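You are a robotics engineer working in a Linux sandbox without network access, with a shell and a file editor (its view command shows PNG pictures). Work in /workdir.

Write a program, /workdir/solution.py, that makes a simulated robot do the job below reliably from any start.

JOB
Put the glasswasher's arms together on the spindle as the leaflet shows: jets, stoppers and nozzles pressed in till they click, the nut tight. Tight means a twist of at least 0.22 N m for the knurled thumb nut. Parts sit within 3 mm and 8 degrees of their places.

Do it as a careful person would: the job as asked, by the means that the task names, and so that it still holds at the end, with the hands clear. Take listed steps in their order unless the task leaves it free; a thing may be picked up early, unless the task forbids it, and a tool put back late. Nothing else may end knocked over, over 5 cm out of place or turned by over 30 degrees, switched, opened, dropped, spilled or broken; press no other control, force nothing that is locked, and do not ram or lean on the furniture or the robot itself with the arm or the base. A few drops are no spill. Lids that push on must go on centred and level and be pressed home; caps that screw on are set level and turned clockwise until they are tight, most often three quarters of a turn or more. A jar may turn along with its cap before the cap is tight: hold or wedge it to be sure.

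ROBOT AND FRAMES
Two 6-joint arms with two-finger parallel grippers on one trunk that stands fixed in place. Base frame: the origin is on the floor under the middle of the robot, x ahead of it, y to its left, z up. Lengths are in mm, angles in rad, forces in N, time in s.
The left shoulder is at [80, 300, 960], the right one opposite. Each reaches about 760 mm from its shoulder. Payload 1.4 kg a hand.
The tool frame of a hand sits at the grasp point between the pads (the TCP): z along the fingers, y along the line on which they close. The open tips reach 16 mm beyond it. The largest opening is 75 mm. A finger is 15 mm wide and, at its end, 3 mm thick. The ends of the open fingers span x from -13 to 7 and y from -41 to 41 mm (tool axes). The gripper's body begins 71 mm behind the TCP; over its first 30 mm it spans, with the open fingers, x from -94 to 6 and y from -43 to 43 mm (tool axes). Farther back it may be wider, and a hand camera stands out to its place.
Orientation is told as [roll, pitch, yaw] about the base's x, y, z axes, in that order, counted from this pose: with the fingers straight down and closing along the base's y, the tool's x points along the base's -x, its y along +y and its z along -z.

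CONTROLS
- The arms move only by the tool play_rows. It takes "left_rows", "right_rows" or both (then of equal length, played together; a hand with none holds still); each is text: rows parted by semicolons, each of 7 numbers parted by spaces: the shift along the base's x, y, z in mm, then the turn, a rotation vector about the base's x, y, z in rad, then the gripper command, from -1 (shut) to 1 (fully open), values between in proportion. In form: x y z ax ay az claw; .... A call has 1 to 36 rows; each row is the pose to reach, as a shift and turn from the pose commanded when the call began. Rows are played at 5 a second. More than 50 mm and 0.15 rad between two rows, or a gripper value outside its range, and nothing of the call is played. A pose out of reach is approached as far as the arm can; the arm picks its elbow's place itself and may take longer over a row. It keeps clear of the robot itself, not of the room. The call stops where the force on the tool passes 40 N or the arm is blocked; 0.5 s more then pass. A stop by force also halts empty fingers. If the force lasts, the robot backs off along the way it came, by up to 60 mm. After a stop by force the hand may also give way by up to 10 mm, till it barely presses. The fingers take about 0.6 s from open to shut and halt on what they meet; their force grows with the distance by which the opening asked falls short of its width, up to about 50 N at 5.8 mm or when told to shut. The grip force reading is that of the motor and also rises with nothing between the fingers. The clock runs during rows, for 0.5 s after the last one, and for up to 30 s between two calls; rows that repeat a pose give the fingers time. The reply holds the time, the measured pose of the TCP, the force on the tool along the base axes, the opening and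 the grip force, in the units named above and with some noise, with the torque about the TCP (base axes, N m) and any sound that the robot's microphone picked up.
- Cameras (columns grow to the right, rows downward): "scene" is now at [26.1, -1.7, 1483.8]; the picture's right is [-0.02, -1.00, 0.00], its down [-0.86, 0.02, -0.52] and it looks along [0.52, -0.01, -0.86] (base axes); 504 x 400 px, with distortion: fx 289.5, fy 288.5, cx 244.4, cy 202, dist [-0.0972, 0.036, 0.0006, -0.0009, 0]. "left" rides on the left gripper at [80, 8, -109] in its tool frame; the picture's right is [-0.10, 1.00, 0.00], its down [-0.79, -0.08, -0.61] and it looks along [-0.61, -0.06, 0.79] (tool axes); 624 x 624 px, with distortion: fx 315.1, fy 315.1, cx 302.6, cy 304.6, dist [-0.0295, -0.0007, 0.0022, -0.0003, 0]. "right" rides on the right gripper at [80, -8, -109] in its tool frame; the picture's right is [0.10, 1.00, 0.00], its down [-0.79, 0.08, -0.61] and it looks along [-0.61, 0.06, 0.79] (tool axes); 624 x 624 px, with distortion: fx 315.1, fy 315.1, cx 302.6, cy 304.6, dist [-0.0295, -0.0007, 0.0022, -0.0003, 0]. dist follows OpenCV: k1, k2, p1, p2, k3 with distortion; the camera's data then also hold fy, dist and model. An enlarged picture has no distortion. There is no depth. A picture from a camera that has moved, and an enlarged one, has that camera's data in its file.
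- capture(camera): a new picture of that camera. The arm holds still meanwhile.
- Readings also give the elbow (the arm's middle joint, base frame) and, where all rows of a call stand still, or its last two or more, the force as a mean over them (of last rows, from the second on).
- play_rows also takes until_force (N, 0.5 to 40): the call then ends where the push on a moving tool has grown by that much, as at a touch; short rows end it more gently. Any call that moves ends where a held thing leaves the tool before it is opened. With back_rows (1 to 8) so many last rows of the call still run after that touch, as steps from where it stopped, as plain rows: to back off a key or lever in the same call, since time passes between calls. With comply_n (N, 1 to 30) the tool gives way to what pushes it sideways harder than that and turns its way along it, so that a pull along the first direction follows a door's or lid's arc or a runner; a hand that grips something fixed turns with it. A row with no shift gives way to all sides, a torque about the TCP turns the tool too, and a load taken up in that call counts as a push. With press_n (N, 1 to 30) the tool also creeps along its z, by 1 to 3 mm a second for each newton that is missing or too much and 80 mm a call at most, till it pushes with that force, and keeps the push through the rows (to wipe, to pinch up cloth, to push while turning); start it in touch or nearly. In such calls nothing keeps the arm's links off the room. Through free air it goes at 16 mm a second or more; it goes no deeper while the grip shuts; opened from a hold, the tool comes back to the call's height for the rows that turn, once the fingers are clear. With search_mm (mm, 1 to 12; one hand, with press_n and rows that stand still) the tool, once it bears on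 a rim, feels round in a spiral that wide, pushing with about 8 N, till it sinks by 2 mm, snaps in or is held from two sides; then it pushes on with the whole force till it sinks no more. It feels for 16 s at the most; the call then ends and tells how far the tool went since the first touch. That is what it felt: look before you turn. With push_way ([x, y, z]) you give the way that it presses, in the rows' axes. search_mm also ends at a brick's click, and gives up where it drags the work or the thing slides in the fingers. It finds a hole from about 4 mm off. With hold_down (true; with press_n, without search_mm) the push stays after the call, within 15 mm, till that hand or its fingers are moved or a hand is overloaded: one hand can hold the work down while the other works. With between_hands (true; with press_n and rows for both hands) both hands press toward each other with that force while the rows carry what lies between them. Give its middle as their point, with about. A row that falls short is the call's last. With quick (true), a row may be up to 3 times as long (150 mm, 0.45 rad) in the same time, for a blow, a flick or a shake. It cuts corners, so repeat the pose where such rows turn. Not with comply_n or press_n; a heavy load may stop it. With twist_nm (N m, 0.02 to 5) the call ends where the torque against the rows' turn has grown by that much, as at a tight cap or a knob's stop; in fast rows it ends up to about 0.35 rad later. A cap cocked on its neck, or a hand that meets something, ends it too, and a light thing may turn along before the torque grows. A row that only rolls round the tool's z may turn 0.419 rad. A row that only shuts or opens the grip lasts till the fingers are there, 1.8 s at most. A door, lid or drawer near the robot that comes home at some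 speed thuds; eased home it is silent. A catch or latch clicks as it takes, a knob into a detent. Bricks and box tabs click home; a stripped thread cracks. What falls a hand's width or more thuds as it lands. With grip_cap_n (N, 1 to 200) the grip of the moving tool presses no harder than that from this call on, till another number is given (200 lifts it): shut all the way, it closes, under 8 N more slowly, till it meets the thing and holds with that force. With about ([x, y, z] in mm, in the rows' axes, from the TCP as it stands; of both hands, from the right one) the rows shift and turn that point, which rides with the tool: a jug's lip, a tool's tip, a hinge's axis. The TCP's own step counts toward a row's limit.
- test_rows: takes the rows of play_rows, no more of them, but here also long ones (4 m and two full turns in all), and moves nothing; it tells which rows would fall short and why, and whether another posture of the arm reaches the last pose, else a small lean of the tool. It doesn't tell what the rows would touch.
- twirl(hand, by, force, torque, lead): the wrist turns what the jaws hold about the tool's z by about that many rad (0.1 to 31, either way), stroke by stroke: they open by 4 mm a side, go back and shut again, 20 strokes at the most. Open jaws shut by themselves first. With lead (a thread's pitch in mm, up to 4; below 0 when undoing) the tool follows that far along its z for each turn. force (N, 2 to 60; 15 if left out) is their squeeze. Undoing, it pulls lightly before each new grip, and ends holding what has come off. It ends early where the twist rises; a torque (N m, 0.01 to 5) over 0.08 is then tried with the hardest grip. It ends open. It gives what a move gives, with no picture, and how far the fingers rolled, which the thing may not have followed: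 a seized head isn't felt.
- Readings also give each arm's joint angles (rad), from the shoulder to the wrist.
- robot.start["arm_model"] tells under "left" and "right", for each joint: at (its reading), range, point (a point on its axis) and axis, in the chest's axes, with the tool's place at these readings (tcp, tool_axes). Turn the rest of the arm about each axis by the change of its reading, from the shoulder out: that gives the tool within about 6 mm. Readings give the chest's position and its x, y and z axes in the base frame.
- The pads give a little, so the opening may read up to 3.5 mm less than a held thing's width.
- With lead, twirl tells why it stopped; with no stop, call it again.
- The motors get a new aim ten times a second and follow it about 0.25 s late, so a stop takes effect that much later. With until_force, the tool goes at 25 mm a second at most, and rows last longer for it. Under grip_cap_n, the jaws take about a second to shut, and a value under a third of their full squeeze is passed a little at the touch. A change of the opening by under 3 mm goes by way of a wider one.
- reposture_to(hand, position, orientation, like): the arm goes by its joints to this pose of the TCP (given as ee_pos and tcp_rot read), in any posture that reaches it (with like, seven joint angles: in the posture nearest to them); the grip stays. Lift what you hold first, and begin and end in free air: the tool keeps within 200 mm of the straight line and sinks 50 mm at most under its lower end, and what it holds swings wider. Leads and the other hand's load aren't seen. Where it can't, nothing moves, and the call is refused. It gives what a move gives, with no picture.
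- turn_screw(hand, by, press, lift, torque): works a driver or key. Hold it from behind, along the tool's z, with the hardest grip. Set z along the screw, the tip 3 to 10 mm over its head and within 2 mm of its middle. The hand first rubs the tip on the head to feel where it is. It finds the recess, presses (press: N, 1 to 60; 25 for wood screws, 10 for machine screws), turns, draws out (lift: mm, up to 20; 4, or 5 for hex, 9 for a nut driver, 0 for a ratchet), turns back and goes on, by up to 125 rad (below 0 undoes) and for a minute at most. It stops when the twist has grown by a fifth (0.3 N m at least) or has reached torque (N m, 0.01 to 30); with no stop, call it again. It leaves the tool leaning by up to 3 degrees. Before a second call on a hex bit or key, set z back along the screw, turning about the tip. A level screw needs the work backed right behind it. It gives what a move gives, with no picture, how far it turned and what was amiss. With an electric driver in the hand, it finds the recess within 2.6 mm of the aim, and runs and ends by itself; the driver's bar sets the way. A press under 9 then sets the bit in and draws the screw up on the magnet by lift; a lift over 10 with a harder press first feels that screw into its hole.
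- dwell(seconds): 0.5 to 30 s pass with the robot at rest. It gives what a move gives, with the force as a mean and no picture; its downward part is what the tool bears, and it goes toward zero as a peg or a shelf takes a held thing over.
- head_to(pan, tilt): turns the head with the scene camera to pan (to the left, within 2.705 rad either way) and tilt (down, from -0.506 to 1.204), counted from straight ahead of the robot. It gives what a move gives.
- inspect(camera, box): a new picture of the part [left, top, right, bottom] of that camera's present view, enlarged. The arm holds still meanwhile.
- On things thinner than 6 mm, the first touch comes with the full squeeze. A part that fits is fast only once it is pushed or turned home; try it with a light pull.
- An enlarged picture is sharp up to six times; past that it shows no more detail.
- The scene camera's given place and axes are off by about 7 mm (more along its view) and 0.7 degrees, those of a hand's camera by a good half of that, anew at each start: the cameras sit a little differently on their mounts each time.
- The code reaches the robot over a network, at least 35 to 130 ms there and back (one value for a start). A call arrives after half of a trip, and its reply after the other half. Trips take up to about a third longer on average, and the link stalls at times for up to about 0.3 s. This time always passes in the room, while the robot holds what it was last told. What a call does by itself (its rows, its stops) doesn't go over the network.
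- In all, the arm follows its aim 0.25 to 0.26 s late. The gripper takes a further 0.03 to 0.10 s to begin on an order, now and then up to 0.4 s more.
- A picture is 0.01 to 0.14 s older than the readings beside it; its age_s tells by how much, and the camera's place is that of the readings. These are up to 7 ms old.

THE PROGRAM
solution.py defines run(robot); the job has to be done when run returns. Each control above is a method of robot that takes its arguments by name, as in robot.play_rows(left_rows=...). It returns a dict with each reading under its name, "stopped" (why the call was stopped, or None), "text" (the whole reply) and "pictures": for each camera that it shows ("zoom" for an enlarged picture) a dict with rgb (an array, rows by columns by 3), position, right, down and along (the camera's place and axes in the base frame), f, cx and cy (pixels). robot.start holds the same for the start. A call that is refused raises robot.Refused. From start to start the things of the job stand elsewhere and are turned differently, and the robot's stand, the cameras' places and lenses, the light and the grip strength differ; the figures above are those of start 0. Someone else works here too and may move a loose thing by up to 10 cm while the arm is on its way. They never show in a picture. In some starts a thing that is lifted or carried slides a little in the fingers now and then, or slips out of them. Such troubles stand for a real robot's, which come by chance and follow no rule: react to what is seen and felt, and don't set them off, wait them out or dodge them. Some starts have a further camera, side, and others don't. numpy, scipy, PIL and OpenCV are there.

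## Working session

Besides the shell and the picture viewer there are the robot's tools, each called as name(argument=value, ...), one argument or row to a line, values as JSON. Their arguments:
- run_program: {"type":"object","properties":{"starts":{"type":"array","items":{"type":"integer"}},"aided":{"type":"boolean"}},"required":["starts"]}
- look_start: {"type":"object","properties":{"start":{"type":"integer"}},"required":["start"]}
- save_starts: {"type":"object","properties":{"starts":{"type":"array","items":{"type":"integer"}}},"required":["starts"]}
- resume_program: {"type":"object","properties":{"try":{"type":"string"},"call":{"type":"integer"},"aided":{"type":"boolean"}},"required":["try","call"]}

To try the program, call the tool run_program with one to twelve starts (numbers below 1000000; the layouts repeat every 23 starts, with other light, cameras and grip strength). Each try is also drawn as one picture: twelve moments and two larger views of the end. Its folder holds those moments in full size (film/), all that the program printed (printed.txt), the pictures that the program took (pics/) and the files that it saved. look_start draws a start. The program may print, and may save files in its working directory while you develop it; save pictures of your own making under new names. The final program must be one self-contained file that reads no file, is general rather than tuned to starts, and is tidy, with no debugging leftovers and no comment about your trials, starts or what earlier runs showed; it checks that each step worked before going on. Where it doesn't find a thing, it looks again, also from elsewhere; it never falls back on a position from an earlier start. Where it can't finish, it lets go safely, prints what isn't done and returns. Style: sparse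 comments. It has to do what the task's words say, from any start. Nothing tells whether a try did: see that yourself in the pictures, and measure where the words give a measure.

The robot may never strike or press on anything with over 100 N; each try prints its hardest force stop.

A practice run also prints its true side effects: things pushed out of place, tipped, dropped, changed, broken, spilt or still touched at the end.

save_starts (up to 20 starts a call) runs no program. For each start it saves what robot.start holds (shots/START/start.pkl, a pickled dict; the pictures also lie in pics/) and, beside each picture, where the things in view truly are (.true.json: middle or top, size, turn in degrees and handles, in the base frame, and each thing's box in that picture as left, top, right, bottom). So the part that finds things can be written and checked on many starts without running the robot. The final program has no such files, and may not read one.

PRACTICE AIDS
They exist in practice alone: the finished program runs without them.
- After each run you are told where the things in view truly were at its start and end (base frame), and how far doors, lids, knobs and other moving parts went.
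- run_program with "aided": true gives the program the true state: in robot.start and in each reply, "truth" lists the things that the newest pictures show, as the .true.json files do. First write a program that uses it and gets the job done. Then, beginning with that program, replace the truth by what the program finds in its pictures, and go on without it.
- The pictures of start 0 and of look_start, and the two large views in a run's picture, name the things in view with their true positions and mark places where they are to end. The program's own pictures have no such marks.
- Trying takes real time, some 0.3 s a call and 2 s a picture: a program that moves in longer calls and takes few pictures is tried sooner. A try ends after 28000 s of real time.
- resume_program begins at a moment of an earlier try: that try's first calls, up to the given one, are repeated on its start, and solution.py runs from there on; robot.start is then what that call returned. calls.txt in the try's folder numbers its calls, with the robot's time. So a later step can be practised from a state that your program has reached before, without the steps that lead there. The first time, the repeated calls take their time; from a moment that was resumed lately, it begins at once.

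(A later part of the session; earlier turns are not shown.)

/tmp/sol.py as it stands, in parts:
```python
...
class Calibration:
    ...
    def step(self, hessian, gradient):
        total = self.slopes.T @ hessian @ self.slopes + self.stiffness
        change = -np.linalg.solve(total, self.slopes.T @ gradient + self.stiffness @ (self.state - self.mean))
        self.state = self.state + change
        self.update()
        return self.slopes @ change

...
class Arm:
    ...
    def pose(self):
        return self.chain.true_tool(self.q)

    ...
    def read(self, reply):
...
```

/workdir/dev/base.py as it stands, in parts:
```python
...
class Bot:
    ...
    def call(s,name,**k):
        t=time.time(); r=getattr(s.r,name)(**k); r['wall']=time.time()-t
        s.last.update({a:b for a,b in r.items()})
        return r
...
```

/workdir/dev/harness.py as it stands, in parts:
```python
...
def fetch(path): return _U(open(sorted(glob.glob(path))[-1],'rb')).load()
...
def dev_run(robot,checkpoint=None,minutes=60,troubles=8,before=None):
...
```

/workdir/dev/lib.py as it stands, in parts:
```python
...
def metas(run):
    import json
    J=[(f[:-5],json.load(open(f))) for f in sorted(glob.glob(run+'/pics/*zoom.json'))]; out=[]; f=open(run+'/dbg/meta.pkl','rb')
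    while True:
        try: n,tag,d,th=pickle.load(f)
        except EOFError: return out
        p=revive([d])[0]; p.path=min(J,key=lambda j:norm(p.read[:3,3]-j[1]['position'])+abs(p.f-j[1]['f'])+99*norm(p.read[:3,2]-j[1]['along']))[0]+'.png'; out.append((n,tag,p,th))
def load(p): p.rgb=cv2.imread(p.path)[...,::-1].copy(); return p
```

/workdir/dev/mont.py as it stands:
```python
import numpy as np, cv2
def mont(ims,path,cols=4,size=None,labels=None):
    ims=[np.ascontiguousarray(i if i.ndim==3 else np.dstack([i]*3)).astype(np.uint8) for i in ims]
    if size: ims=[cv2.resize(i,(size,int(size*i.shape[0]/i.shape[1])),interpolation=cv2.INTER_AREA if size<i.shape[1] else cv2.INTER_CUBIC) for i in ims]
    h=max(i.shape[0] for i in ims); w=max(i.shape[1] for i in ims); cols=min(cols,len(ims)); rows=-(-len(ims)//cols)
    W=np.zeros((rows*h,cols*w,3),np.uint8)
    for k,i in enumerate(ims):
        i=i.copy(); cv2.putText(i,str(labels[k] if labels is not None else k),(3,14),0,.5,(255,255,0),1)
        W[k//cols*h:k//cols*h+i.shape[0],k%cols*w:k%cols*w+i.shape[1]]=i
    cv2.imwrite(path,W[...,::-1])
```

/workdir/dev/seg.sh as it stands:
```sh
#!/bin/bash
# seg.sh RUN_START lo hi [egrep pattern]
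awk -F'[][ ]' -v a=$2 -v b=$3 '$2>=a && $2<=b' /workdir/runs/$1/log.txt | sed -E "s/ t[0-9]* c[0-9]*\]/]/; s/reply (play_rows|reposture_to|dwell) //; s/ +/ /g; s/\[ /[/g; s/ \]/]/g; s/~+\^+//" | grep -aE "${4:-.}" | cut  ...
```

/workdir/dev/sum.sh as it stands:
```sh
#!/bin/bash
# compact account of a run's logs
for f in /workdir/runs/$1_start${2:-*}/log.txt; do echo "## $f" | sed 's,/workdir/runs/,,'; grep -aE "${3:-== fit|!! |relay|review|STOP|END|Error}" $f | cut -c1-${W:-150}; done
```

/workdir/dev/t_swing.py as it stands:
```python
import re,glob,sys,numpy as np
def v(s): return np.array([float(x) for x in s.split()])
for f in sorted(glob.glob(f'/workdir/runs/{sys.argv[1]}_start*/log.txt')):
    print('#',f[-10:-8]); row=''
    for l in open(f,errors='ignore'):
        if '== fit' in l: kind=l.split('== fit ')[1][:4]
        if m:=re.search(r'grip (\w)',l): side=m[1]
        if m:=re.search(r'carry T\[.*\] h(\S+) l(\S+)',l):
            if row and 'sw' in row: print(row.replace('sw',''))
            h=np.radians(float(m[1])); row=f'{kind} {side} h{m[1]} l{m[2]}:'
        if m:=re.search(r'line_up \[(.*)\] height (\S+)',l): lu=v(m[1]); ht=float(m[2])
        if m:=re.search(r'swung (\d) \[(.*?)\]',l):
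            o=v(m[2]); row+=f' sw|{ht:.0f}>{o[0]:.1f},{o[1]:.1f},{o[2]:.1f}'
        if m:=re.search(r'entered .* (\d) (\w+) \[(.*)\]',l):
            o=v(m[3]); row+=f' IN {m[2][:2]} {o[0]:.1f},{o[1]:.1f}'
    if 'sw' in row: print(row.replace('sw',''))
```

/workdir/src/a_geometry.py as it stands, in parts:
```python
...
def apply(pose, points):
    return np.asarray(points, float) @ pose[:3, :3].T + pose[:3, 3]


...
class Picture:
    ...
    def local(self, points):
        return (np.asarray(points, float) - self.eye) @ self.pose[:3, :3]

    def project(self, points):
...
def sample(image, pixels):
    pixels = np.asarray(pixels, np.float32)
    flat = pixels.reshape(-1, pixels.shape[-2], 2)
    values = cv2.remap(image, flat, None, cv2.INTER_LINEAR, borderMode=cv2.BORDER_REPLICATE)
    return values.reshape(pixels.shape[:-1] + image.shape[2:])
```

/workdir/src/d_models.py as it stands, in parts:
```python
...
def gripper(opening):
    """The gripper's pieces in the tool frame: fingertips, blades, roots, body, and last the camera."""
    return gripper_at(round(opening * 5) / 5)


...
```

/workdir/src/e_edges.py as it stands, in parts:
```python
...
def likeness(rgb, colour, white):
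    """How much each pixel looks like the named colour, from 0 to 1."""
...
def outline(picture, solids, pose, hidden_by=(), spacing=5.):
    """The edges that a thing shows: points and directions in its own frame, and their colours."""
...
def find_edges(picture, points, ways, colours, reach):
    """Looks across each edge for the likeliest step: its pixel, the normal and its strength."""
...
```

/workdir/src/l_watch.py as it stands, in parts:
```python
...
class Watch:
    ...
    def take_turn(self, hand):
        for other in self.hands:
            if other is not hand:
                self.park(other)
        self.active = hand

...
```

```bash
cd /workdir; cat > dev/t_lags.py <<'E'
exec(open('/workdir/dev/lib.py').read())
np.set_printoptions(precision=0,suppress=True,linewidth=200)
for f in sorted(glob.glob(f'runs/{sys.argv[1]}/keep/*step.pkl'))[::int(sys.argv[2])]:
    j=fetch(f); print(f[-13:-9],*[f"{h.side[0]} +{h.ahead*1e3} -{-h.behind*1e3}" for h in j.hands])
E
python dev/t_lags.py 035_start6 1 | sed 's/\.//g; s/  */ /g';  python dev/t_lags.py 035_start1 3 | sed 's/\.//g; s/  */ /g'; grep -a "out of reach\|reposture" runs/035_start*/log.txt | cut -c1-200 | head; ls runs/035_start6; head -3 runs/035_start6/calls.txt
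```

```text
0054 r +[ 5 18 11 10 12 11] -[ 7 21 14 12 14 11] l +[ 4 19 11 12 13 9] -[ 6 23 16 14 15 14]
0074 r +[ 5 18 11 10 12 11] -[ 7 21 14 12 14 11] l +[ 4 20 21 18 10 8] -[ 5 28 26 23 13 12]
0075 r +[ 5 18 11 10 12 11] -[ 7 21 14 12 14 11] l +[ 4 20 21 18 10 8] -[ 5 28 26 23 13 12]
0096 r +[ 5 23 11 10 12 9] -[ 6 31 11 12 14 10] l +[ 4 20 18 16 10 8] -[ 5 26 26 23 12 12]
0126 r +[ 7 21 14 12 12 11] -[ 7 24 14 15 12 11] l +[ 5 21 11 13 12 9] -[ 5 25 23 20 13 12]
0153 r +[ 6 24 13 11 10 13] -[ 8 22 16 18 13 9] l +[ 5 18 12 12 13 9] -[ 7 23 16 21 12 15]
0172 r +[ 7 25 9 17 12 14] -[ 6 25 21 13 14 9] l +[ 5 18 11 12 13 9] -[ 7 21 16 21 13 15]
0207 r +[ 7 18 8 15 17 12] -[12 27 23 13 10 17] l +[ 5 20 12 14 12 11] -[ 7 24 22 11 13 14]
0233 r +[ 7 18 8 15 17 12] -[12 27 23 13 10 17] l +[ 5 21 14 13 9 11] -[ 5 33 16 18 13 10]
0234 r +[ 7 18 8 15 17 12] -[12 27 23 13 10 17] l +[ 5 21 14 13 9 11] -[ 5 33 16 18 13 10]
0327 r +[ 8 18 22 8 18 9] -[ 6 34 18 24 11 13] l +[ 6 20 11 11 12 13] -[ 4 21 21 11 15 11]
0350 r +[ 7 26 10 13 14 11] -[ 7 29 21 15 11 13] l +[ 6 20 14 11 11 13] -[ 5 21 21 12 15 11]
0372 r +[ 5 25 11 11 13 12] -[ 7 27 17 14 10 11] l +[ 6 20 14 11 11 13] -[ 5 21 21 12 15 11]
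0392 r +[ 6 23 12 11 11 10] -[ 6 31 16 14 9 12] l +[ 6 20 14 11 11 13] -[ 5 21 21 12 15 11]
0415 r +[ 7 20 18 10 9 10] -[ 6 30 14 16 8 9] l +[ 6 20 14 11 11 13] -[ 5 21 21 12 15 11]
0439 r +[ 6 21 20 11 9 9] -[ 8 34 16 24 10 9] l +[ 6 20 14 11 11 13] -[ 5 21 21 12 15 11]
0445 r +[ 6 21 16 12 9 9] -[ 5 26 16 24 9 8] l +[ 5 17 15 13 11 10] -[ 5 19 20 15 16 11]
0466 r +[ 6 21 16 12 9 9] -[ 5 26 16 24 9 8] l +[ 5 22 12 8 12 12] -[ 5 28 13 10 14 10]
0488 r +[ 7 26 10 11 9 9] -[ 5 30 20 12 6 9] l +[ 5 22 15 7 12 12] -[ 6 26 13 10 14 11]
0513 r +[ 7 26 10 12 9 9] -[ 6 25 20 12 6 9] l +[ 6 28 9 12 12 13] -[ 5 30 21 10 13 11]
0533 r +[ 7 26 10 12 9 9] -[ 6 25 20 12 6 9] l +[ 6 23 11 10 12 11] -[ 4 34 16 16 10 12]
0534 r +[ 7 26 10 12 9 9] -[ 6 25 20 12 6 9] l +[ 6 23 11 10 12 11] -[ 4 34 16 16 10 12]
0054 r +[ 5 20 11 13 11 12] -[ 6 22 15 14 14 10] l +[ 6 22 9 14 12 13] -[ 7 21 22 13 14 12]
0093 r +[ 7 21 11 14 12 11] -[ 6 28 16 19 14 11] l +[ 6 23 10 15 10 12] -[ 5 22 24 15 14 11]
0178 r +[ 7 21 11 10 10 11] -[ 7 25 13 19 14 11] l +[ 4 28 9 17 13 11] -[ 4 27 25 13 17 9]
0235 r +[ 7 26 16 9 9 9] -[ 6 34 13 20 11 10] l +[ 4 28 12 12 12 12] -[ 5 23 25 13 17 9]
0344 r +[ 4 18 11 15 12 13] -[ 6 25 18 19 12 11] l +[13 12 18 18 20 26] -[ 8 32 14 13 11 6]
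0478 r +[ 5 25 7 17 13 9] -[ 7 28 24 12 11 10] l +[12 4 32 20 21 29] -[ 9 45 5 9 11 7]
0543 r +[ 6 24 10 15 12 10] -[ 6 28 21 16 9 7] l +[12 4 32 20 21 29] -[ 9 45 5 9 11 7]
0653 r +[ 6 24 10 14 12 10] -[ 5 23 22 16 10 8] l +[14 4 29 20 28 29] -[ 8 51 6 3 11 5]
0710 r +[ 6 24 10 14 12 10] -[ 5 23 22 16 10 8] l +[11 8 28 37 25 28] -[ 6 44 12 8 14 3]
runs/035_start1/log.txt:[202 t508 c190]   reply reposture_to {'heard': 'snap'}
runs/035_start6/log.txt:[309 t738 c221]   reply play_rows {'right hand out of reach, approached as far as the arm can': "row 1 (row 1: the arm can't take that pose from this posture; short by 8.0 mm a
runs/035_start7/log.txt:[571 t1224 c229]   reply play_rows {'right hand out of reach, approached as far as the arm can': 'row 24 (row 24: joint 4 at its end (1 is at the shoulder); short by 4.0 mm and
arr
calls.txt
dbg
film
film.png
keep
log.txt
pics
printed.txt
solution.py
1 3.0 s play_rows
2 5.8 s play_rows
3 5.8 s capture
```

```bash
cd /workdir; W=150 dev/seg.sh 035_start3 95 131 | grep -v stage; W=150 dev/seg.sh 035_start1 128 178 "carry|lower|twist|enter|aim|hold"
```

```text
[98] measure wash arm@[546.8 255.7 740.2] yaw1.0 tilt0.0 0.69 [-1.33 0.84 -0.85] [0.04 0.14 0.08] True
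[101] at grasp [-0.87 0.23 -0.92] [-0.06 0.25 -0.19]
[102] measure wash arm@[545.5 256.5 739.3] yaw1.1 tilt0.1 0.60 [0.4 0.02 0.01] [0.02 -0.03 -0.02] True
[103] closed 42.20 53.80 width 44.00
[105] wider 0.41 0.40
[105] hold wash arm 0.41 [0.06 -0.09 0.48] [0.1 -0.31 0.1]
[105] carry T[586.1 11.5 796.2] h-66 l45 drop 0.00
[107] wider 0.39 0.39
[107] hold wash arm 0.39 [0.04 0.01 0.09] [-0.03 -0.08 -0.1]
[108] lower 112.50 [-0.15 0.58 113.55] [0.09 0.16 0.6] F [-6.51 2.76 -2.08]
[109] lower 105.50 [-0.4 0.72 99.51] [0.27 0.55 0.61] F [6.64 -2.05 -0.88]
[110] wider 0.40 0.41
[110] hold wash arm 0.40 [0.04 -0.03 0.17] [-0.05 -0.16 -0.01]
[110] aim 0.39 [0.36 0.08 -0.]
[110] line_up [0.28 0. -0.15] height 2.19
[111] swung 0 [-1.64 1. -9.7] F [-5.9 1.6 -2.5]
[111] entered wash arm left T[585.2 12.3 884.9] h-65 l43 0 nudge [-1.64 1. -9.7]
[112] lower 15.00 [-1.32 -0.01 14.24] [0.3 0.54 0.42] F [0.19 1.09 -0.09]
[113] lower -2.00 [-0.92 0.36 9.15] [-0.4 0.7 0.3] F [-0.85 1.3 5.81]
[114] twist -1.50 [-1.87 -0.88 4.49] F [-6.96 2.91 2.96]
[115] lower -2.00 [-1.44 -1.37 9.21] [-0.75 0.15 -0.98] F [0.02 2.37 8.69]
[116] twist 1.50 [-1.15 0. 4.61] F [4.25 -0.09 2.03]
[117] lower -2.00 [-1.35 -1.18 10.58] [-0.94 0.52 0.49] F [-9.97 4.81 3.41]
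[118] twist -3.00 [-1.69 -0.67 2.9] F [-6.59 2.87 1.98]
[119] lower -2.00 [-0.82 -0.38 11.16] [-0.72 0.13 -0.78] F [2.01 1.14 2.31]
[120] twist 3.00 [-1.56 -0.18 2.7] F [4.15 -0.62 1.74]
[121] lower -2.00 [-1.57 -0.61 10.77] [-0.86 1.15 0.84] F [-8.2 4.06 2.93]
[121] !! trouble Trouble('it does not go down') 
[121] !! recover Trouble it does not go down
[123] carry T[383.1 237. 764.4] h24 l44 drop 0.00
[125] wider 0.35 0.36
[125] hold wash arm 0.35 [-0.09 -0.07 -0.08] [0.09 0.2 0.2]
[126] lower 8.00 [-1.16 -0.28 6.81] [-0.25 0.06 0.41] F [-0.21 -0.75 1.27]
[127] lower -1.50 [1.73 -0.45 0.6] [-0.46 -0.51 0.57] F [-0.58 -0.62 2.18]
[131] measure wash arm@[390. 240. 740.] yaw0.0 tilt0.0 0.29 [0.23 -0.24 0.75] [-0. -0.06 0.35] False
[131] !! trouble Missing(<<run_path>.Thing object at 0x7ff6b1d995b0>) 
[131] !! recover Missing wash arm@[390. 240. 740.] yaw0.0 tilt0.0
[129] hold wash arm 0.46 [-0.11 0.04 0.06] [-0.04 -0.23 -0.02]
[130] lower 112.50 [4.38 -0.86 114.] [-0.3 -0.85 -0.02] F [-4.71 1.12 -1.69]
[131] lower 105.50 [2.89 -1.03 106.94] [-0.26 -0.71 -0.08] F [5.33 -0.87 -0.06]
[132] hold wash arm 0.44 [0.01 -0.04 -0.05] [0.05 -0.21 -0.17]
[132] aim 0.00 [0. -0. 0.]
[135] entered wash arm left T[545.3 89.9 876.3] h-89 l38 0 push [-1.68 -0.08 -9.91]
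[136] lower 15.00 [-0.57 -0.83 18.95] [-0.37 -0.2 -0.39] F [0.65 -0.34 0.01]
[137] lower -2.00 [-1.77 -3.67 10.07] [-2.27 0.15 -0.62] F [-1.26 0.96 2.1]
[138] twist -1.50 [-1.07 -2.61 3.99] F [-4.35 1.66 1.72]
[139] lower -2.00 [-1.25 -3.11 7.82] [-1.91 0.43 -0.89] F [0.46 2.33 3.03]
[140] twist 1.50 [-1.05 -2.28 1.67] F [3.45 1.39 0.56]
[141] lower -2.00 [-0.86 -2.55 6.56] [-1.55 -0.25 -0.31] F [-5.56 2.08 0.98]
[142] twist -3.00 [-1.18 -2.31 3.75] F [-4.98 0.11 1.26]
[143] lower -2.00 [-0.9 -2.43 6.56] [-1.4 -0.02 -0.61] F [4.37 0.58 0.37]
[144] twist 3.00 [-1.2 -2.24 2.76] F [5.24 1.12 0.95]
[145] lower -2.00 [-1.05 -2.44 5.95] [-1.31 -0.33 -0.19] F [-5.75 0.68 0.58]
[147] carry T[551. 271.3 755.7] h-18 l38 drop 10.00
[149] hold wash arm 0.57 [-0.28 -0.08 -3.18] [-0.37 0.53 0.61]
[149] carry T[551.2 271.4 758.9] h-19 l38 drop 0.00
[151] hold wash arm 0.55 [0.08 0.03 -0.14] [-0.23 0.06 -0.07]
[152] lower 8.00 [-0.46 -1.15 8.52] [-0.28 -0.04 -0.36] F [0.67 -0.31 0.32]
[153] lower -1.50 [2.6 -0.57 2.34] [-0.27 -0.68 -0.31] F [-1.13 -0.37 0.44]
[167] hold wash arm 0.66 [0.48 0.5 0.16] [0.09 -0.02 -0.16]
[167] carry T[546.2 119. 792.2] h-90 l30 drop 0.00
[169] hold wash arm 0.57 [0.57 0.01 -0.78] [0.14 -0.66 0.]
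[170] lower 112.50 [-0.42 -0.11 113.58] [0.38 -0.18 0.09] F [-4.53 0.74 -2.24]
[171] lower 105.50 [0.03 -0.21 103.37] [0.43 -0.01 0.09] F [6.17 -1.29 -0.41]
[172] hold wash arm 0.70 [0.31 0.02 -0.15] [-0.02 0.15 0.08]
[172] aim 0.00 [0. -0. 0.]
[173] entered wash arm left T[545.3 118.8 885.] h-90 l29 0 nudge [-0.47 0.07 -7.65]
[174] lower 15.00 [-0.25 -0.63 15.29] [0.15 0.07 -0.04] F [-0.66 0.13 -0.02]
[175] lower -2.00 [1.18 -0.95 0.15] [-0.08 -0.18 -0.01] F [1.83 -0.42 3.88]
```

View /workdir/runs/035_start3/film.png

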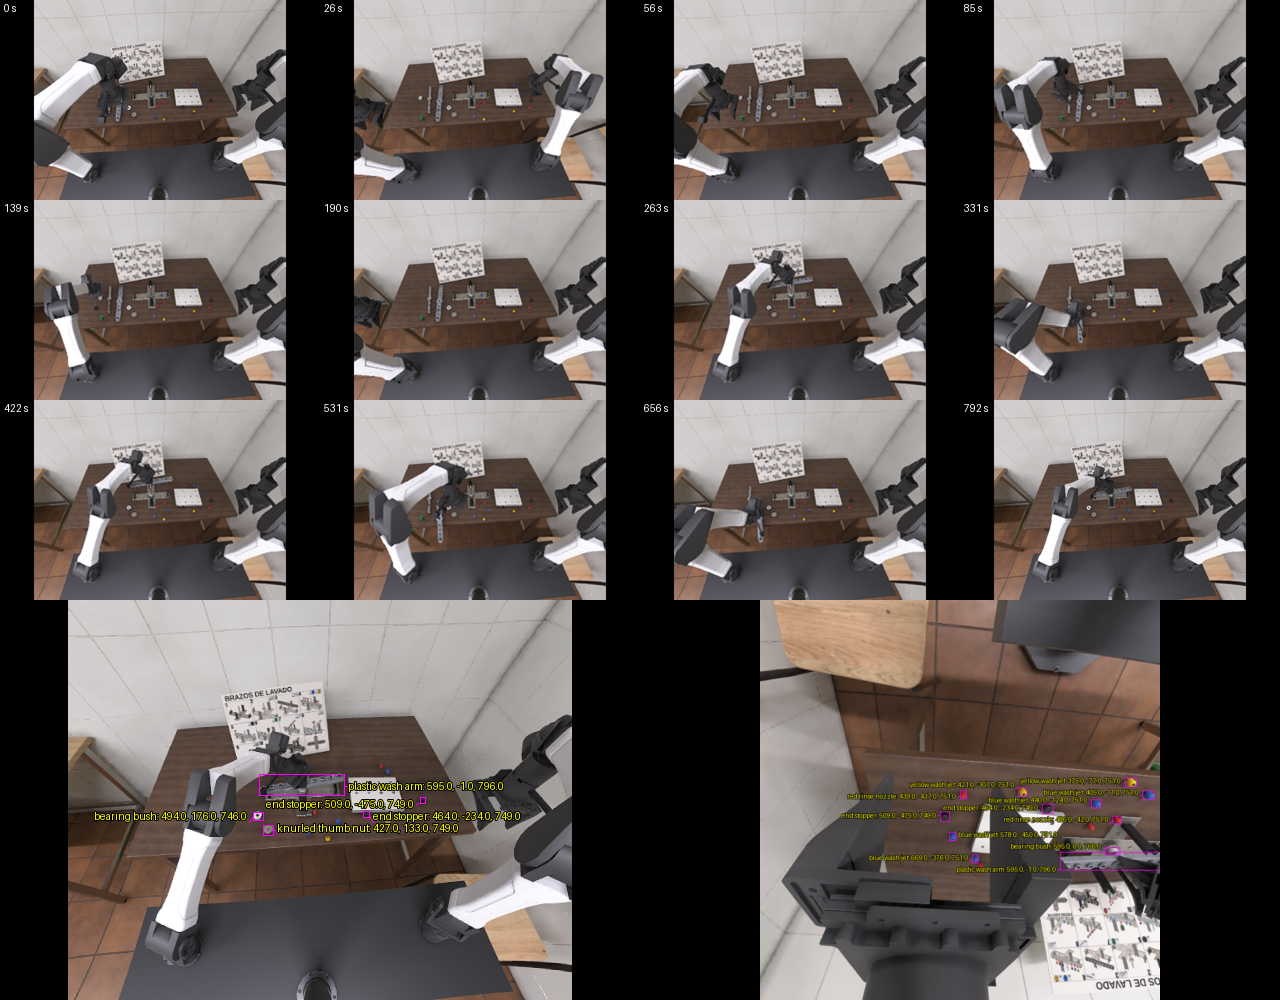

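```bash
cd /workdir; python dev/dbg.py 035_start3 98 131 '' 400 2>&1 | tail -1 || cat dev/dbg.py; cat dev/dbg.py dev/pick.py
```

```text
import sys,glob,cv2
sys.path.insert(0,'/workdir/dev')
from mont import mont
run=sys.argv[1]; lo=int(sys.argv[2]) if len(sys.argv)>2 else 0; hi=int(sys.argv[3]) if len(sys.argv)>3 else 9999; pat=sys.argv[4] if len(sys.argv)>4 else ''
size=int(sys.argv[5]) if len(sys.argv)>5 else 400
fs=[f for f in sorted(glob.glob(f'/workdir/runs/{run}*/dbg/*{pat}*.jpg')) if lo<=int(f.split('/')[-1][:4])<=hi][:24]
mont([cv2.imread(f)[...,::-1] for f in fs],'/tmp/m.png',cols=1600//size,size=size,labels=['']*len(fs))
import glob,cv2,sys
sys.path.insert(0,'/workdir/dev')
from mont import mont
run=sys.argv[1]; size=int(sys.argv[2])
fs=[sorted(glob.glob(f'/workdir/runs/{run}*/dbg/{w}*'))[-1] for w in sys.argv[3:]]
mont([cv2.imread(f)[...,::-1] for f in fs],'/tmp/m.png',cols=1600//size,size=size,labels=['']*len(fs))
```

View /tmp/m.png

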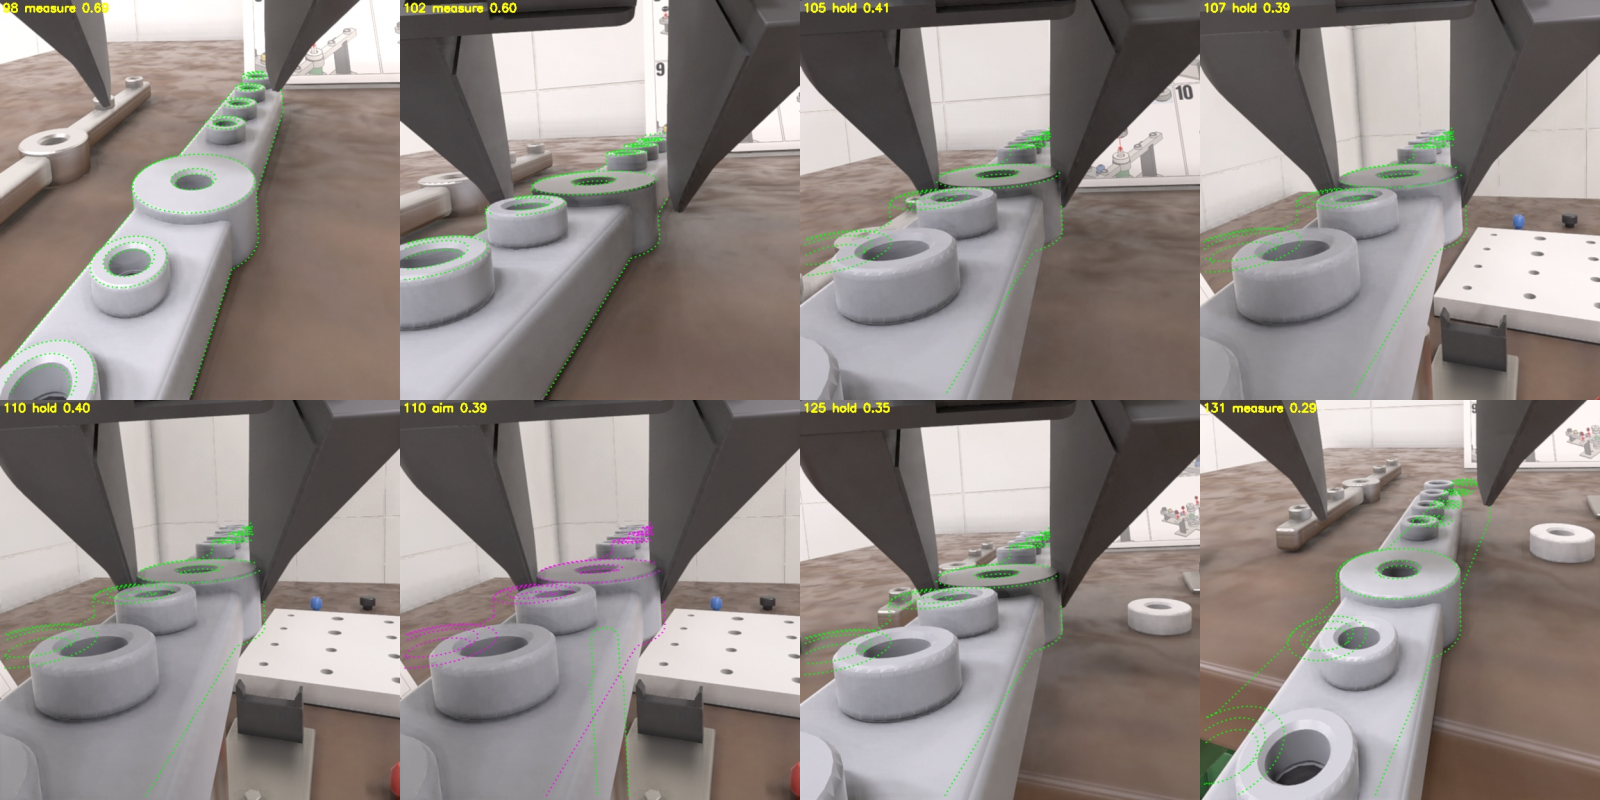

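```bash
cd /workdir; cat > dev/multi.py <<'E'
# multi.py RUN size start:call[:tag] ...
import glob,cv2,sys
sys.path.insert(0,'/workdir/dev')
from mont import mont
run=sys.argv[1]; size=int(sys.argv[2]); fs=[]; labels=[]
for w in sys.argv[3:]:
    s,n,*tag=w.split(':'); g=sorted(glob.glob(f'/workdir/runs/{run}_start{s}/dbg/{int(n):04d}*{tag[0] if tag else ""}*'))
    if g: fs.append(g[-1]); labels.append('')
    else: print('none',w)
mont([cv2.imread(f)[...,::-1] for f in fs],'/tmp/m.png',cols=1600//size,size=size,labels=labels)
E
grep -a "False$\|hidden$" runs/035_start*/log.txt | sed 's,runs/035_start,,; s,/log.txt,,; s/  */ /g' | cut -c1-120; for a in "1 352 356" "6 103 107" "6 131 135" "7 200 206" "5 618 624" "1 658 664"; do set -- $a; echo "# $a"; W=110 dev/seg.sh 035_start$1 $2 $3 "grasp|closed|measure"; done
```

```text
1:[97 t236 c110] measure wash arm@[529. 247.9 740.1] yaw-19.5 tilt0.0 0.26 [-0.08 -0. -0.18] [ 0.01 0.02 -5.68] False
3:[131 t327 c127] measure wash arm@[390. 240. 740.] yaw0.0 tilt0.0 0.29 [ 0.23 -0.24 0.75] [-0. -0.06 0.35] False
3:[191 t488 c165] measure wash arm@[390. 240. 740.] yaw0.0 tilt0.0 0.30 [ 0.23 -0.24 0.64] [-0. -0.04 0.31] False
3:[249 t649 c207] measure wash arm@[390. 240. 740.] yaw0.0 tilt0.0 0.31 [1.6 0.26 1.08] [0.01 0.02 0.76] False
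5:[552 t1082 c207] measure stopper@[ 551. -282. 739.9] yaw-0.0 tilt0.1 hidden
6:[79 t195 c107] measure blue jet@[465. -70.7 745.5] yaw-0.0 tilt0.0 hidden
6:[84 t204 c107] measure blue jet@[465. -70.7 745.5] yaw-0.0 tilt0.0 hidden
6:[135 t342 c150] measure nozzle@[524.9 -95.2 745. ] yaw-0.0 tilt0.0 0.29 [ 0.1 -0.25 -0.48] [0.02 0.03 0. ] False
6:[307 t734 c221] measure blue jet@[345. 180. 740.] yaw0.0 tilt0.0 0.14 [2.67 0.01 0.56] [0.02 0.06 0. ] False
7:[206 t485 c130] measure blue jet@[ 595.3 -175.4 740.2] yaw-0.0 tilt0.0 0.00 [0. 0. 0.] [0. 0. 0.] False
7:[350 t794 c173] measure blue jet@[ 334.4 -120. 748. ] yaw0.0 tilt90.0 0.05 [-0.11 0.75 0.13] [ 0.01 0.1 -1.18] False
# 1 352 356
[355] at grasp [3.15 -3.01 2.66] [-0.86 -0.15 -0.33]
[356] measure blue jet@[393.9 -71.9 741.1] yaw-0.0 tilt0.1 0.94 [-0.68 -0.61 -0.03] [0.05 -0.01 0.] True
# 6 103 107
[106] at grasp [3.92 1.44 3.92] [0.63 -0.62 0.02]
[107] measure nozzle@[527.4 -93.7 745.1] yaw0.0 tilt0.1 0.57 [-0.35 -0.69 -0.02] [0.02 -0.04 0.] True
# 6 131 135
[134] at grasp [-0.33 -0.08 -0.09] [-0.17 0.12 -0.27]
[135] measure nozzle@[524.9 -95.2 745.] yaw-0.0 tilt0.0 0.29 [0.1 -0.25 -0.48] [0.02 0.03 0.] False
# 7 200 206
[206] measure blue jet@[595.3 -175.4 740.2] yaw-0.0 tilt0.0 0.00 [0. 0. 0.] [0. 0. 0.] False
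# 5 618 624
[623] at grasp [2.31 3.23 6.44] [0.57 -0.27 0.28]
[624] measure rinse arm@[439.8 140.1 740.3] yaw-1.6 tilt0.1 0.68 [0.12 -0.83 -0.41] [0. -0.11 -0.09] True
# 1 658 664
[663] at grasp [3.5 0.65 -0.53] [0.04 -0.43 -0.3]
[664] measure rinse arm@[500.9 369.2 739.5] yaw-1.2 tilt0.1 0.73 [0.18 -0.61 -0.48] [-0.04 -0.12 0.03] True
```

```bash
cd /workdir; python dev/multi.py 035 400 1:97 1:129 1:132:aim 6:79 6:107 6:135 6:307 7:206 7:350 5:552 5:624 1:664;  for a in "1 349 356" "6 100 107" "5 614 624" "1 656 664"; do set -- $a; echo "# $a"; W=150 dev/seg.sh 035_start$1 $2 $3 "grip|stage|grasp"; done; dev/seg.sh 035_start5 605 616 "grip";  dev/seg.sh 035_start1 650 656 "grip"
```

```text
# 1 349 356
[349] stage 0.55 [7.75 -0.14 0.85]
[350] stage 0.20 [4.77 -2.82 1.9]
[351] stage 0 [4.08 -1.73 -0.81]
[355] at grasp [3.15 -3.01 2.66] [-0.86 -0.15 -0.33]
# 6 100 107
[100] stage 0.55 [-0.24 -0.79 1.13]
[101] stage 0.20 [2.23 0.89 2.14]
[102] stage 0 [-3.32 -1.11 -4.02]
[106] at grasp [3.92 1.44 3.92] [0.63 -0.62 0.02]
# 5 614 624
[617] stage 0.55 [1.32 2.36 3.74]
[618] stage 0.20 [-0.28 -0.18 0.18]
[619] stage 0 [1.05 1.5 2.65]
[623] at grasp [2.31 3.23 6.44] [0.57 -0.27 0.28]
# 1 656 664
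[657] stage 0.55 [0.17 -3.77 -3.]
[658] stage 0.20 [-1.2 -0.24 -4.04]
[659] stage 0 [-2.64 -0.51 -1.96]
[663] at grasp [3.5 0.65 -0.53] [0.04 -0.43 -0.3]
[612] grip right rinse arm@[438.7 140.2 740.] yaw-1.4 tilt0.1 T[432.7 139.1 760.3] h11 l30 open 48.00 lift [0. 0. 40.]
[653] grip left rinse arm@[500.4 368.9 739.5] yaw-1.2 tilt0.1 T[496. 369.5 760.] h-8 l22 open 48.00 lift [0. 0. 40.]
```

View /tmp/m.png

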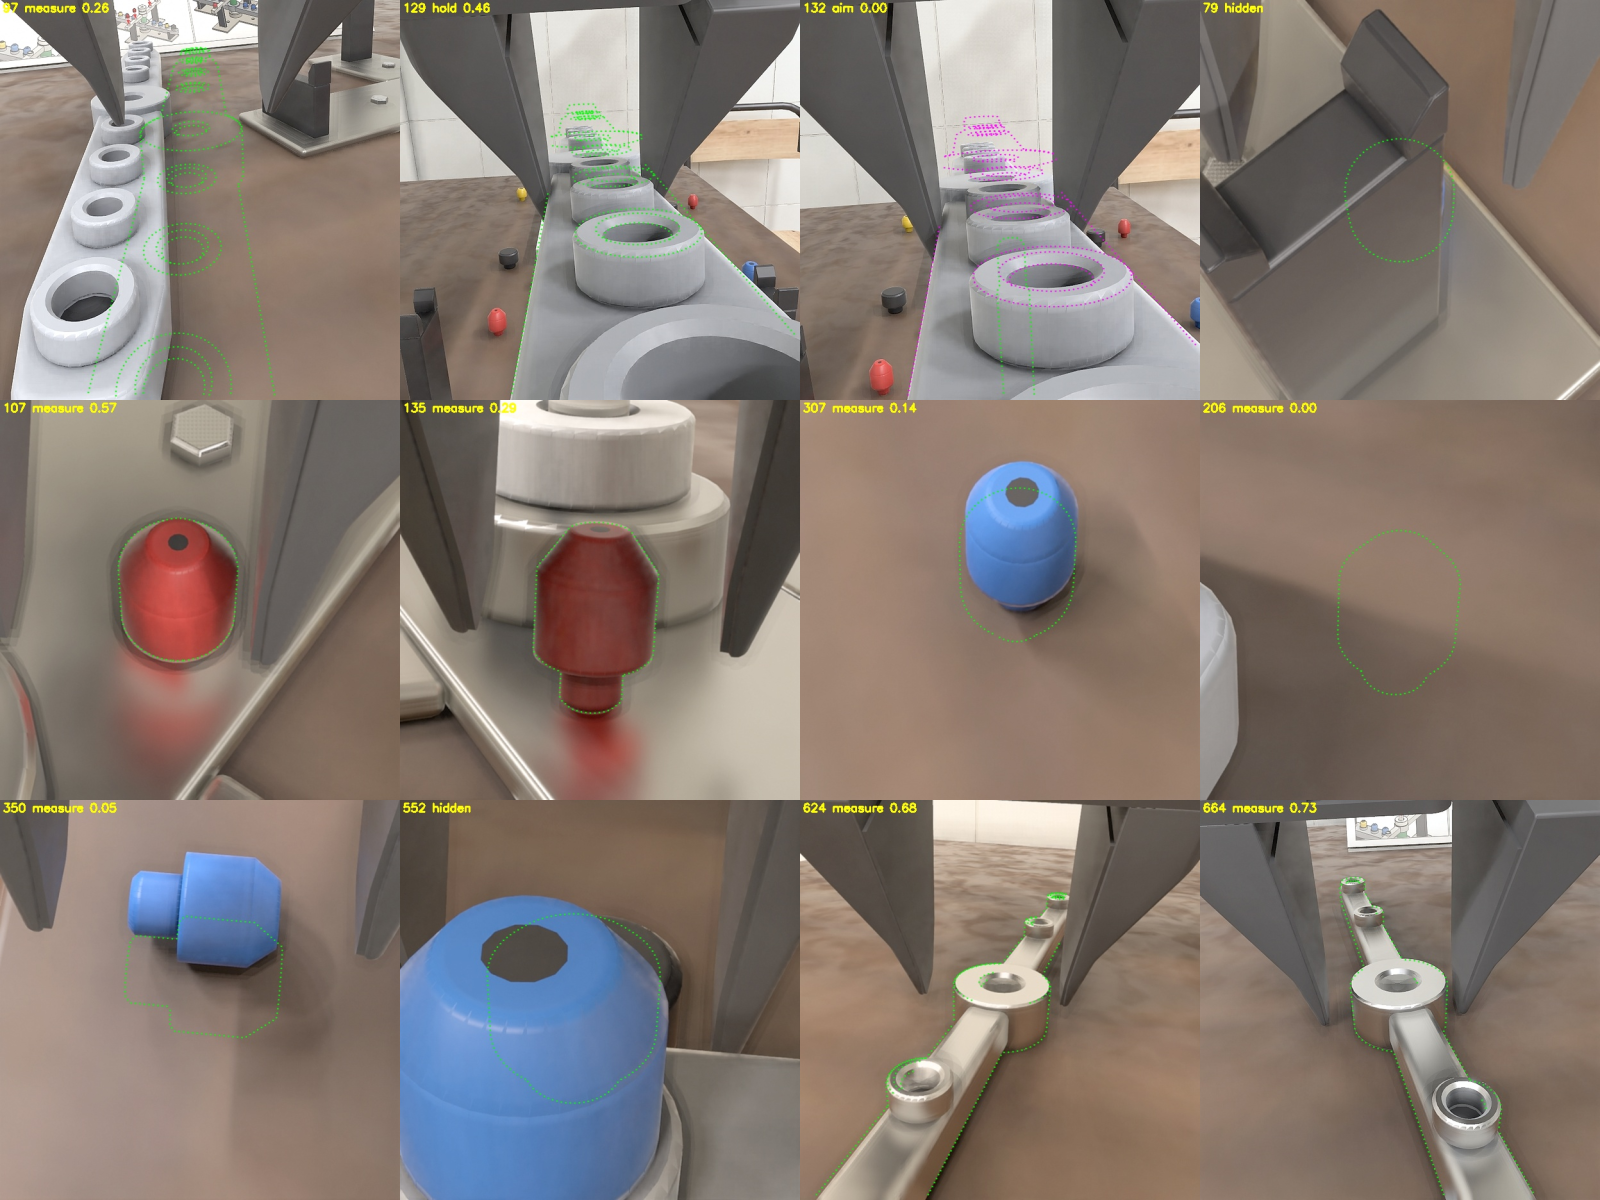

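```bash
cd /workdir; for a in "6 172 185" "6 534 543" "1 696 720" "5 76 91"; do set -- $a; echo "# $a"; W=170 dev/seg.sh 035_start$1 $2 $3 "grip|grasp|closed|hold|carry|lower|stopped|swung|twist"; done; echo; W=170 dev/seg.sh 034_start0 74 92 "grip|grasp|closed|hold|carry|lower|stopped"; python dev/multi.py 035 400 6:181 6:184 6:541 1:707 1:710 1:718 5:85 5:88
```

```text
# 6 172 185
[172] grip left wash arm@[596.1 200.5 740.3] yaw5.3 tilt0.1 T[589.3 198.4 766.3] h17 l45 open 58.00 lift [0. 0. 40.]
[180] at grasp [-0.59 0.56 -0.98] [0.21 0.14 0.07]
[182] closed 42.30 56.40 width 44.00
[184] hold wash arm 0.61 [0.11 0.17 -0.04] [0.03 -0.02 -0.04]
[184] carry T[539.7 -46.8 796.9] h-78 l45 drop 0.00
[185] {'stopped': 'stopped in row 11 (left hand): the held thing left the tool; the commanded pose is now the measured one', 'heard': 'thud', 'stopped in row 11 (left han
[185] !! trouble Missing(<<run_path>.Thing object at 0x7f50af488f30>) stopped = self.send(aims[1:] + aims[-1:] * rest, **options)
# 6 534 543
[534] grip left rinse arm@[625.1 279.3 739.8] yaw2.5 tilt0.0 T[618.2 279.8 759.6] h-4 l38 open 48.00 lift [0. 0. 40.]
[540] at grasp [-0.25 -0.35 0.34] [0.12 -0.02 -0.25]
[542] closed 33.00 56.90 width 34.00
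[543] {'stopped': 'stopped in row 12 (left hand): the held thing left the tool; the commanded pose is now the measured one', 'stopped in row 12 (left hand)': 'the held th
[543] !! trouble Missing(<<run_path>.Thing object at 0x7f50af488e20>) stopped = self.send(aims[1:] + aims[-1:] * rest, **options)
# 1 696 720
[696] hold rinse arm 0.83 [0.1 0.22 0.23] [-0.03 -0.2 0.1]
[697] lower 60.50 [0.29 2.67 60.78] [0.63 -0.23 -0.41] F [-4.17 2.73 -2.4]
[698] lower 53.50 [3.28 -0.3 53.32] [0.12 -0.98 -0.32] F [5.42 -3.1 -0.82]
[699] hold rinse arm 0.85 [-0.03 0.25 -0.55] [0.47 -0.03 0.13]
[704] swung 0 [1.21 1.84 -5.32] F [-2.1 0.1 -1.2]
[705] lower 15.00 [1.16 0.52 22.18] [-0.94 -0.31 -0.26] F [2.38 -2.27 -0.38]
[706] lower -2.00 [0.68 0.07 1.05] [-0.04 -0.16 -0.55] F [-0.13 0.13 2.61]
[710] grip left bush@[554.7 529.8 739.7] yaw0.0 tilt0.1 T[550.8 527.6 759.1] h30 l22 open 46.00 lift [0. 0. 40.]
[717] at grasp [0.55 -0.76 -0.03] [-0.06 -0.03 -0.43]
[719] closed 30.90 51.70 width 32.00
[720] {'stopped': 'stopped in row 12 (left hand): the held thing left the tool; the commanded pose is now the measured one', 'stopped in row 12 (left hand)': 'the held th
[720] !! trouble Missing(<<run_path>.Thing object at 0x7feca3a71910>) stopped = self.send(aims[1:] + aims[-1:] * rest, **options)
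# 5 76 91
[76] grip right blue jet@[484. -236.2 752.5] yaw-134.8 tilt89.6 T[469.6 -252.2 761.2] h48 l52 open 22.00 lift [0. 0. 40.]
[86] at grasp [1.02 -0.37 0.72] [-0.01 -0.13 0.34]
[88] closed 14.10 57.10 width 16.00
[90] hold blue jet 0.61 [-0.13 0.1 1.43] [-0.63 0.58 -0.11]
[90] carry T[307.2 -62.1 761.2] h-15 l-31 drop 0.00
[91] !! trouble Missing(<<run_path>.Thing object at 0x7f575b230f30>) stopped = self.send(aims[1:] + aims[-1:] * rest, **options)

[75 c17] grip right wash arm@[497. 152.2 740.] yaw8.1 tilt0.3 T[455.4 146.3 759.8] h8 l38 open 48.00 lift [0. 0. 40.]
[83 c22] at grasp [0.32 0.05 -0.13] [0.01 0.11 0.4]
[85 c25] closed 33.30 50.30 width 34.00
[87 c32] hold wash arm 0.53 [-0.03 -0.01 -0.21] [-0.02 0.1 -0.06]
[87 c32] carry T[544.1 -87. 791.1] h90 l38 drop 0.00
[88 c33] {'stopped': 'stopped in row 10 (right hand): the held thing left the tool; the commanded pose is now the measured one', 'stopped in row 10 (right hand)': 'the he
[88 c33] !! trouble Missing(<<run_path>.Thing object at 0x7fc68d88ce90>) stopped = self.send(aims[1:] + aims[-1:] * rest, **options)
none 1:707
none 5:85
none 5:88
```

```bash
cd /workdir
cat runs/035*/log.txt | grep -ao "'heard': '[^']*'" | sort | uniq -c
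cat > dev/t_fit.py <<'E'
exec(open('/workdir/dev/lib.py').read())
M={s:metas(f'runs/035_start{s}') for s in (6,)}
n,tag,p,th=[m for m in M[6] if m[0]==135][-1]; load(p); kind=NOZZLE; pose=th[0][1]
hid=[(gripper(p.opening)[:-2],p.tool)]
pts,ways,cols=outline(p,kind.solids,pose,hid)
scale=p.f/p.local(pose[:3,3])[2]; print('scale',scale,p.f,p.white)
px,nor,st=find_edges(p,apply(pose,pts),ways@pose[:3,:3].T,cols,.6*scale)
miss=((p.project(apply(pose,pts))-px)*nor).sum(1)
print(np.c_[miss,st][::6].T)
u=p.project(apply(pose,pts)); k=len(u)//3
line=u[k]+np.arange(-8,9)[:,None]*nor[k]; print(sample(p.rgb,line[None])[0].T, likeness(sample(p.rgb,line[None]).astype(np.float32),'red',p.white))
k=2*len(u)//3
line=u[k]+np.arange(-8,9)[:,None]*nor[k]; print(sample(p.rgb,line[None])[0].T, likeness(sample(p.rgb,line[None]).astype(np.float32),'red',p.white))
E
python dev/t_fit.py
```

```text
      4 'heard': 'pop'
     35 'heard': 'snap'
      1 'heard': 'thud'
scale 13.240902988644459 1882.4 [56. 52. 48.]
[[ 1.6  -1.26  0.76  0.52  0.71  1.14  2.   -0.74  1.98  1.32  4.8  -0.22 -0.49  7.23  1.13  0.94 -1.62 -0.38 -0.29  0.32  1.98  2.4   0.07  2.92  0.03 -0.87  0.59 -1.14]
 [ 0.6   0.26  0.25  1.    1.    1.    0.15  0.31  0.19  0.22  1.    0.24  0.31  1.    0.3   0.31  0.24  0.29  0.38  0.35  0.16  0.18  0.31  0.11  0.27  0.56  1.    0.37]]
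[[51 51 53 55 56 59 60 67 74 70 70 71 72 73 72 73 73]
 [18 20 23 28 31 38 42 53 63 61 63 64 65 66 65 66 66]
 [16 17 20 24 27 34 37 46 55 53 53 54 55 57 55 56 56]] [[0.83 0.52 0.25 0.   0.   0.   0.   0.   0.   0.   0.   0.   0.   0.   0.   0.   0.  ]]
[[ 63  66  72  77  86  99 113 123 100  71  63  65  71  75  75  74  73]
 [ 36  39  46  54  63  76  92 104  86  61  56  58  63  66  66  66  65]
 [ 31  35  41  47  55  68  83  95  75  50  46  49  54  56  56  56  55]] [[0. 0. 0. 0. 0. 0. 0. 0. 0. 0. 0. 0. 0. 0. 0. 0. 0.]]
```

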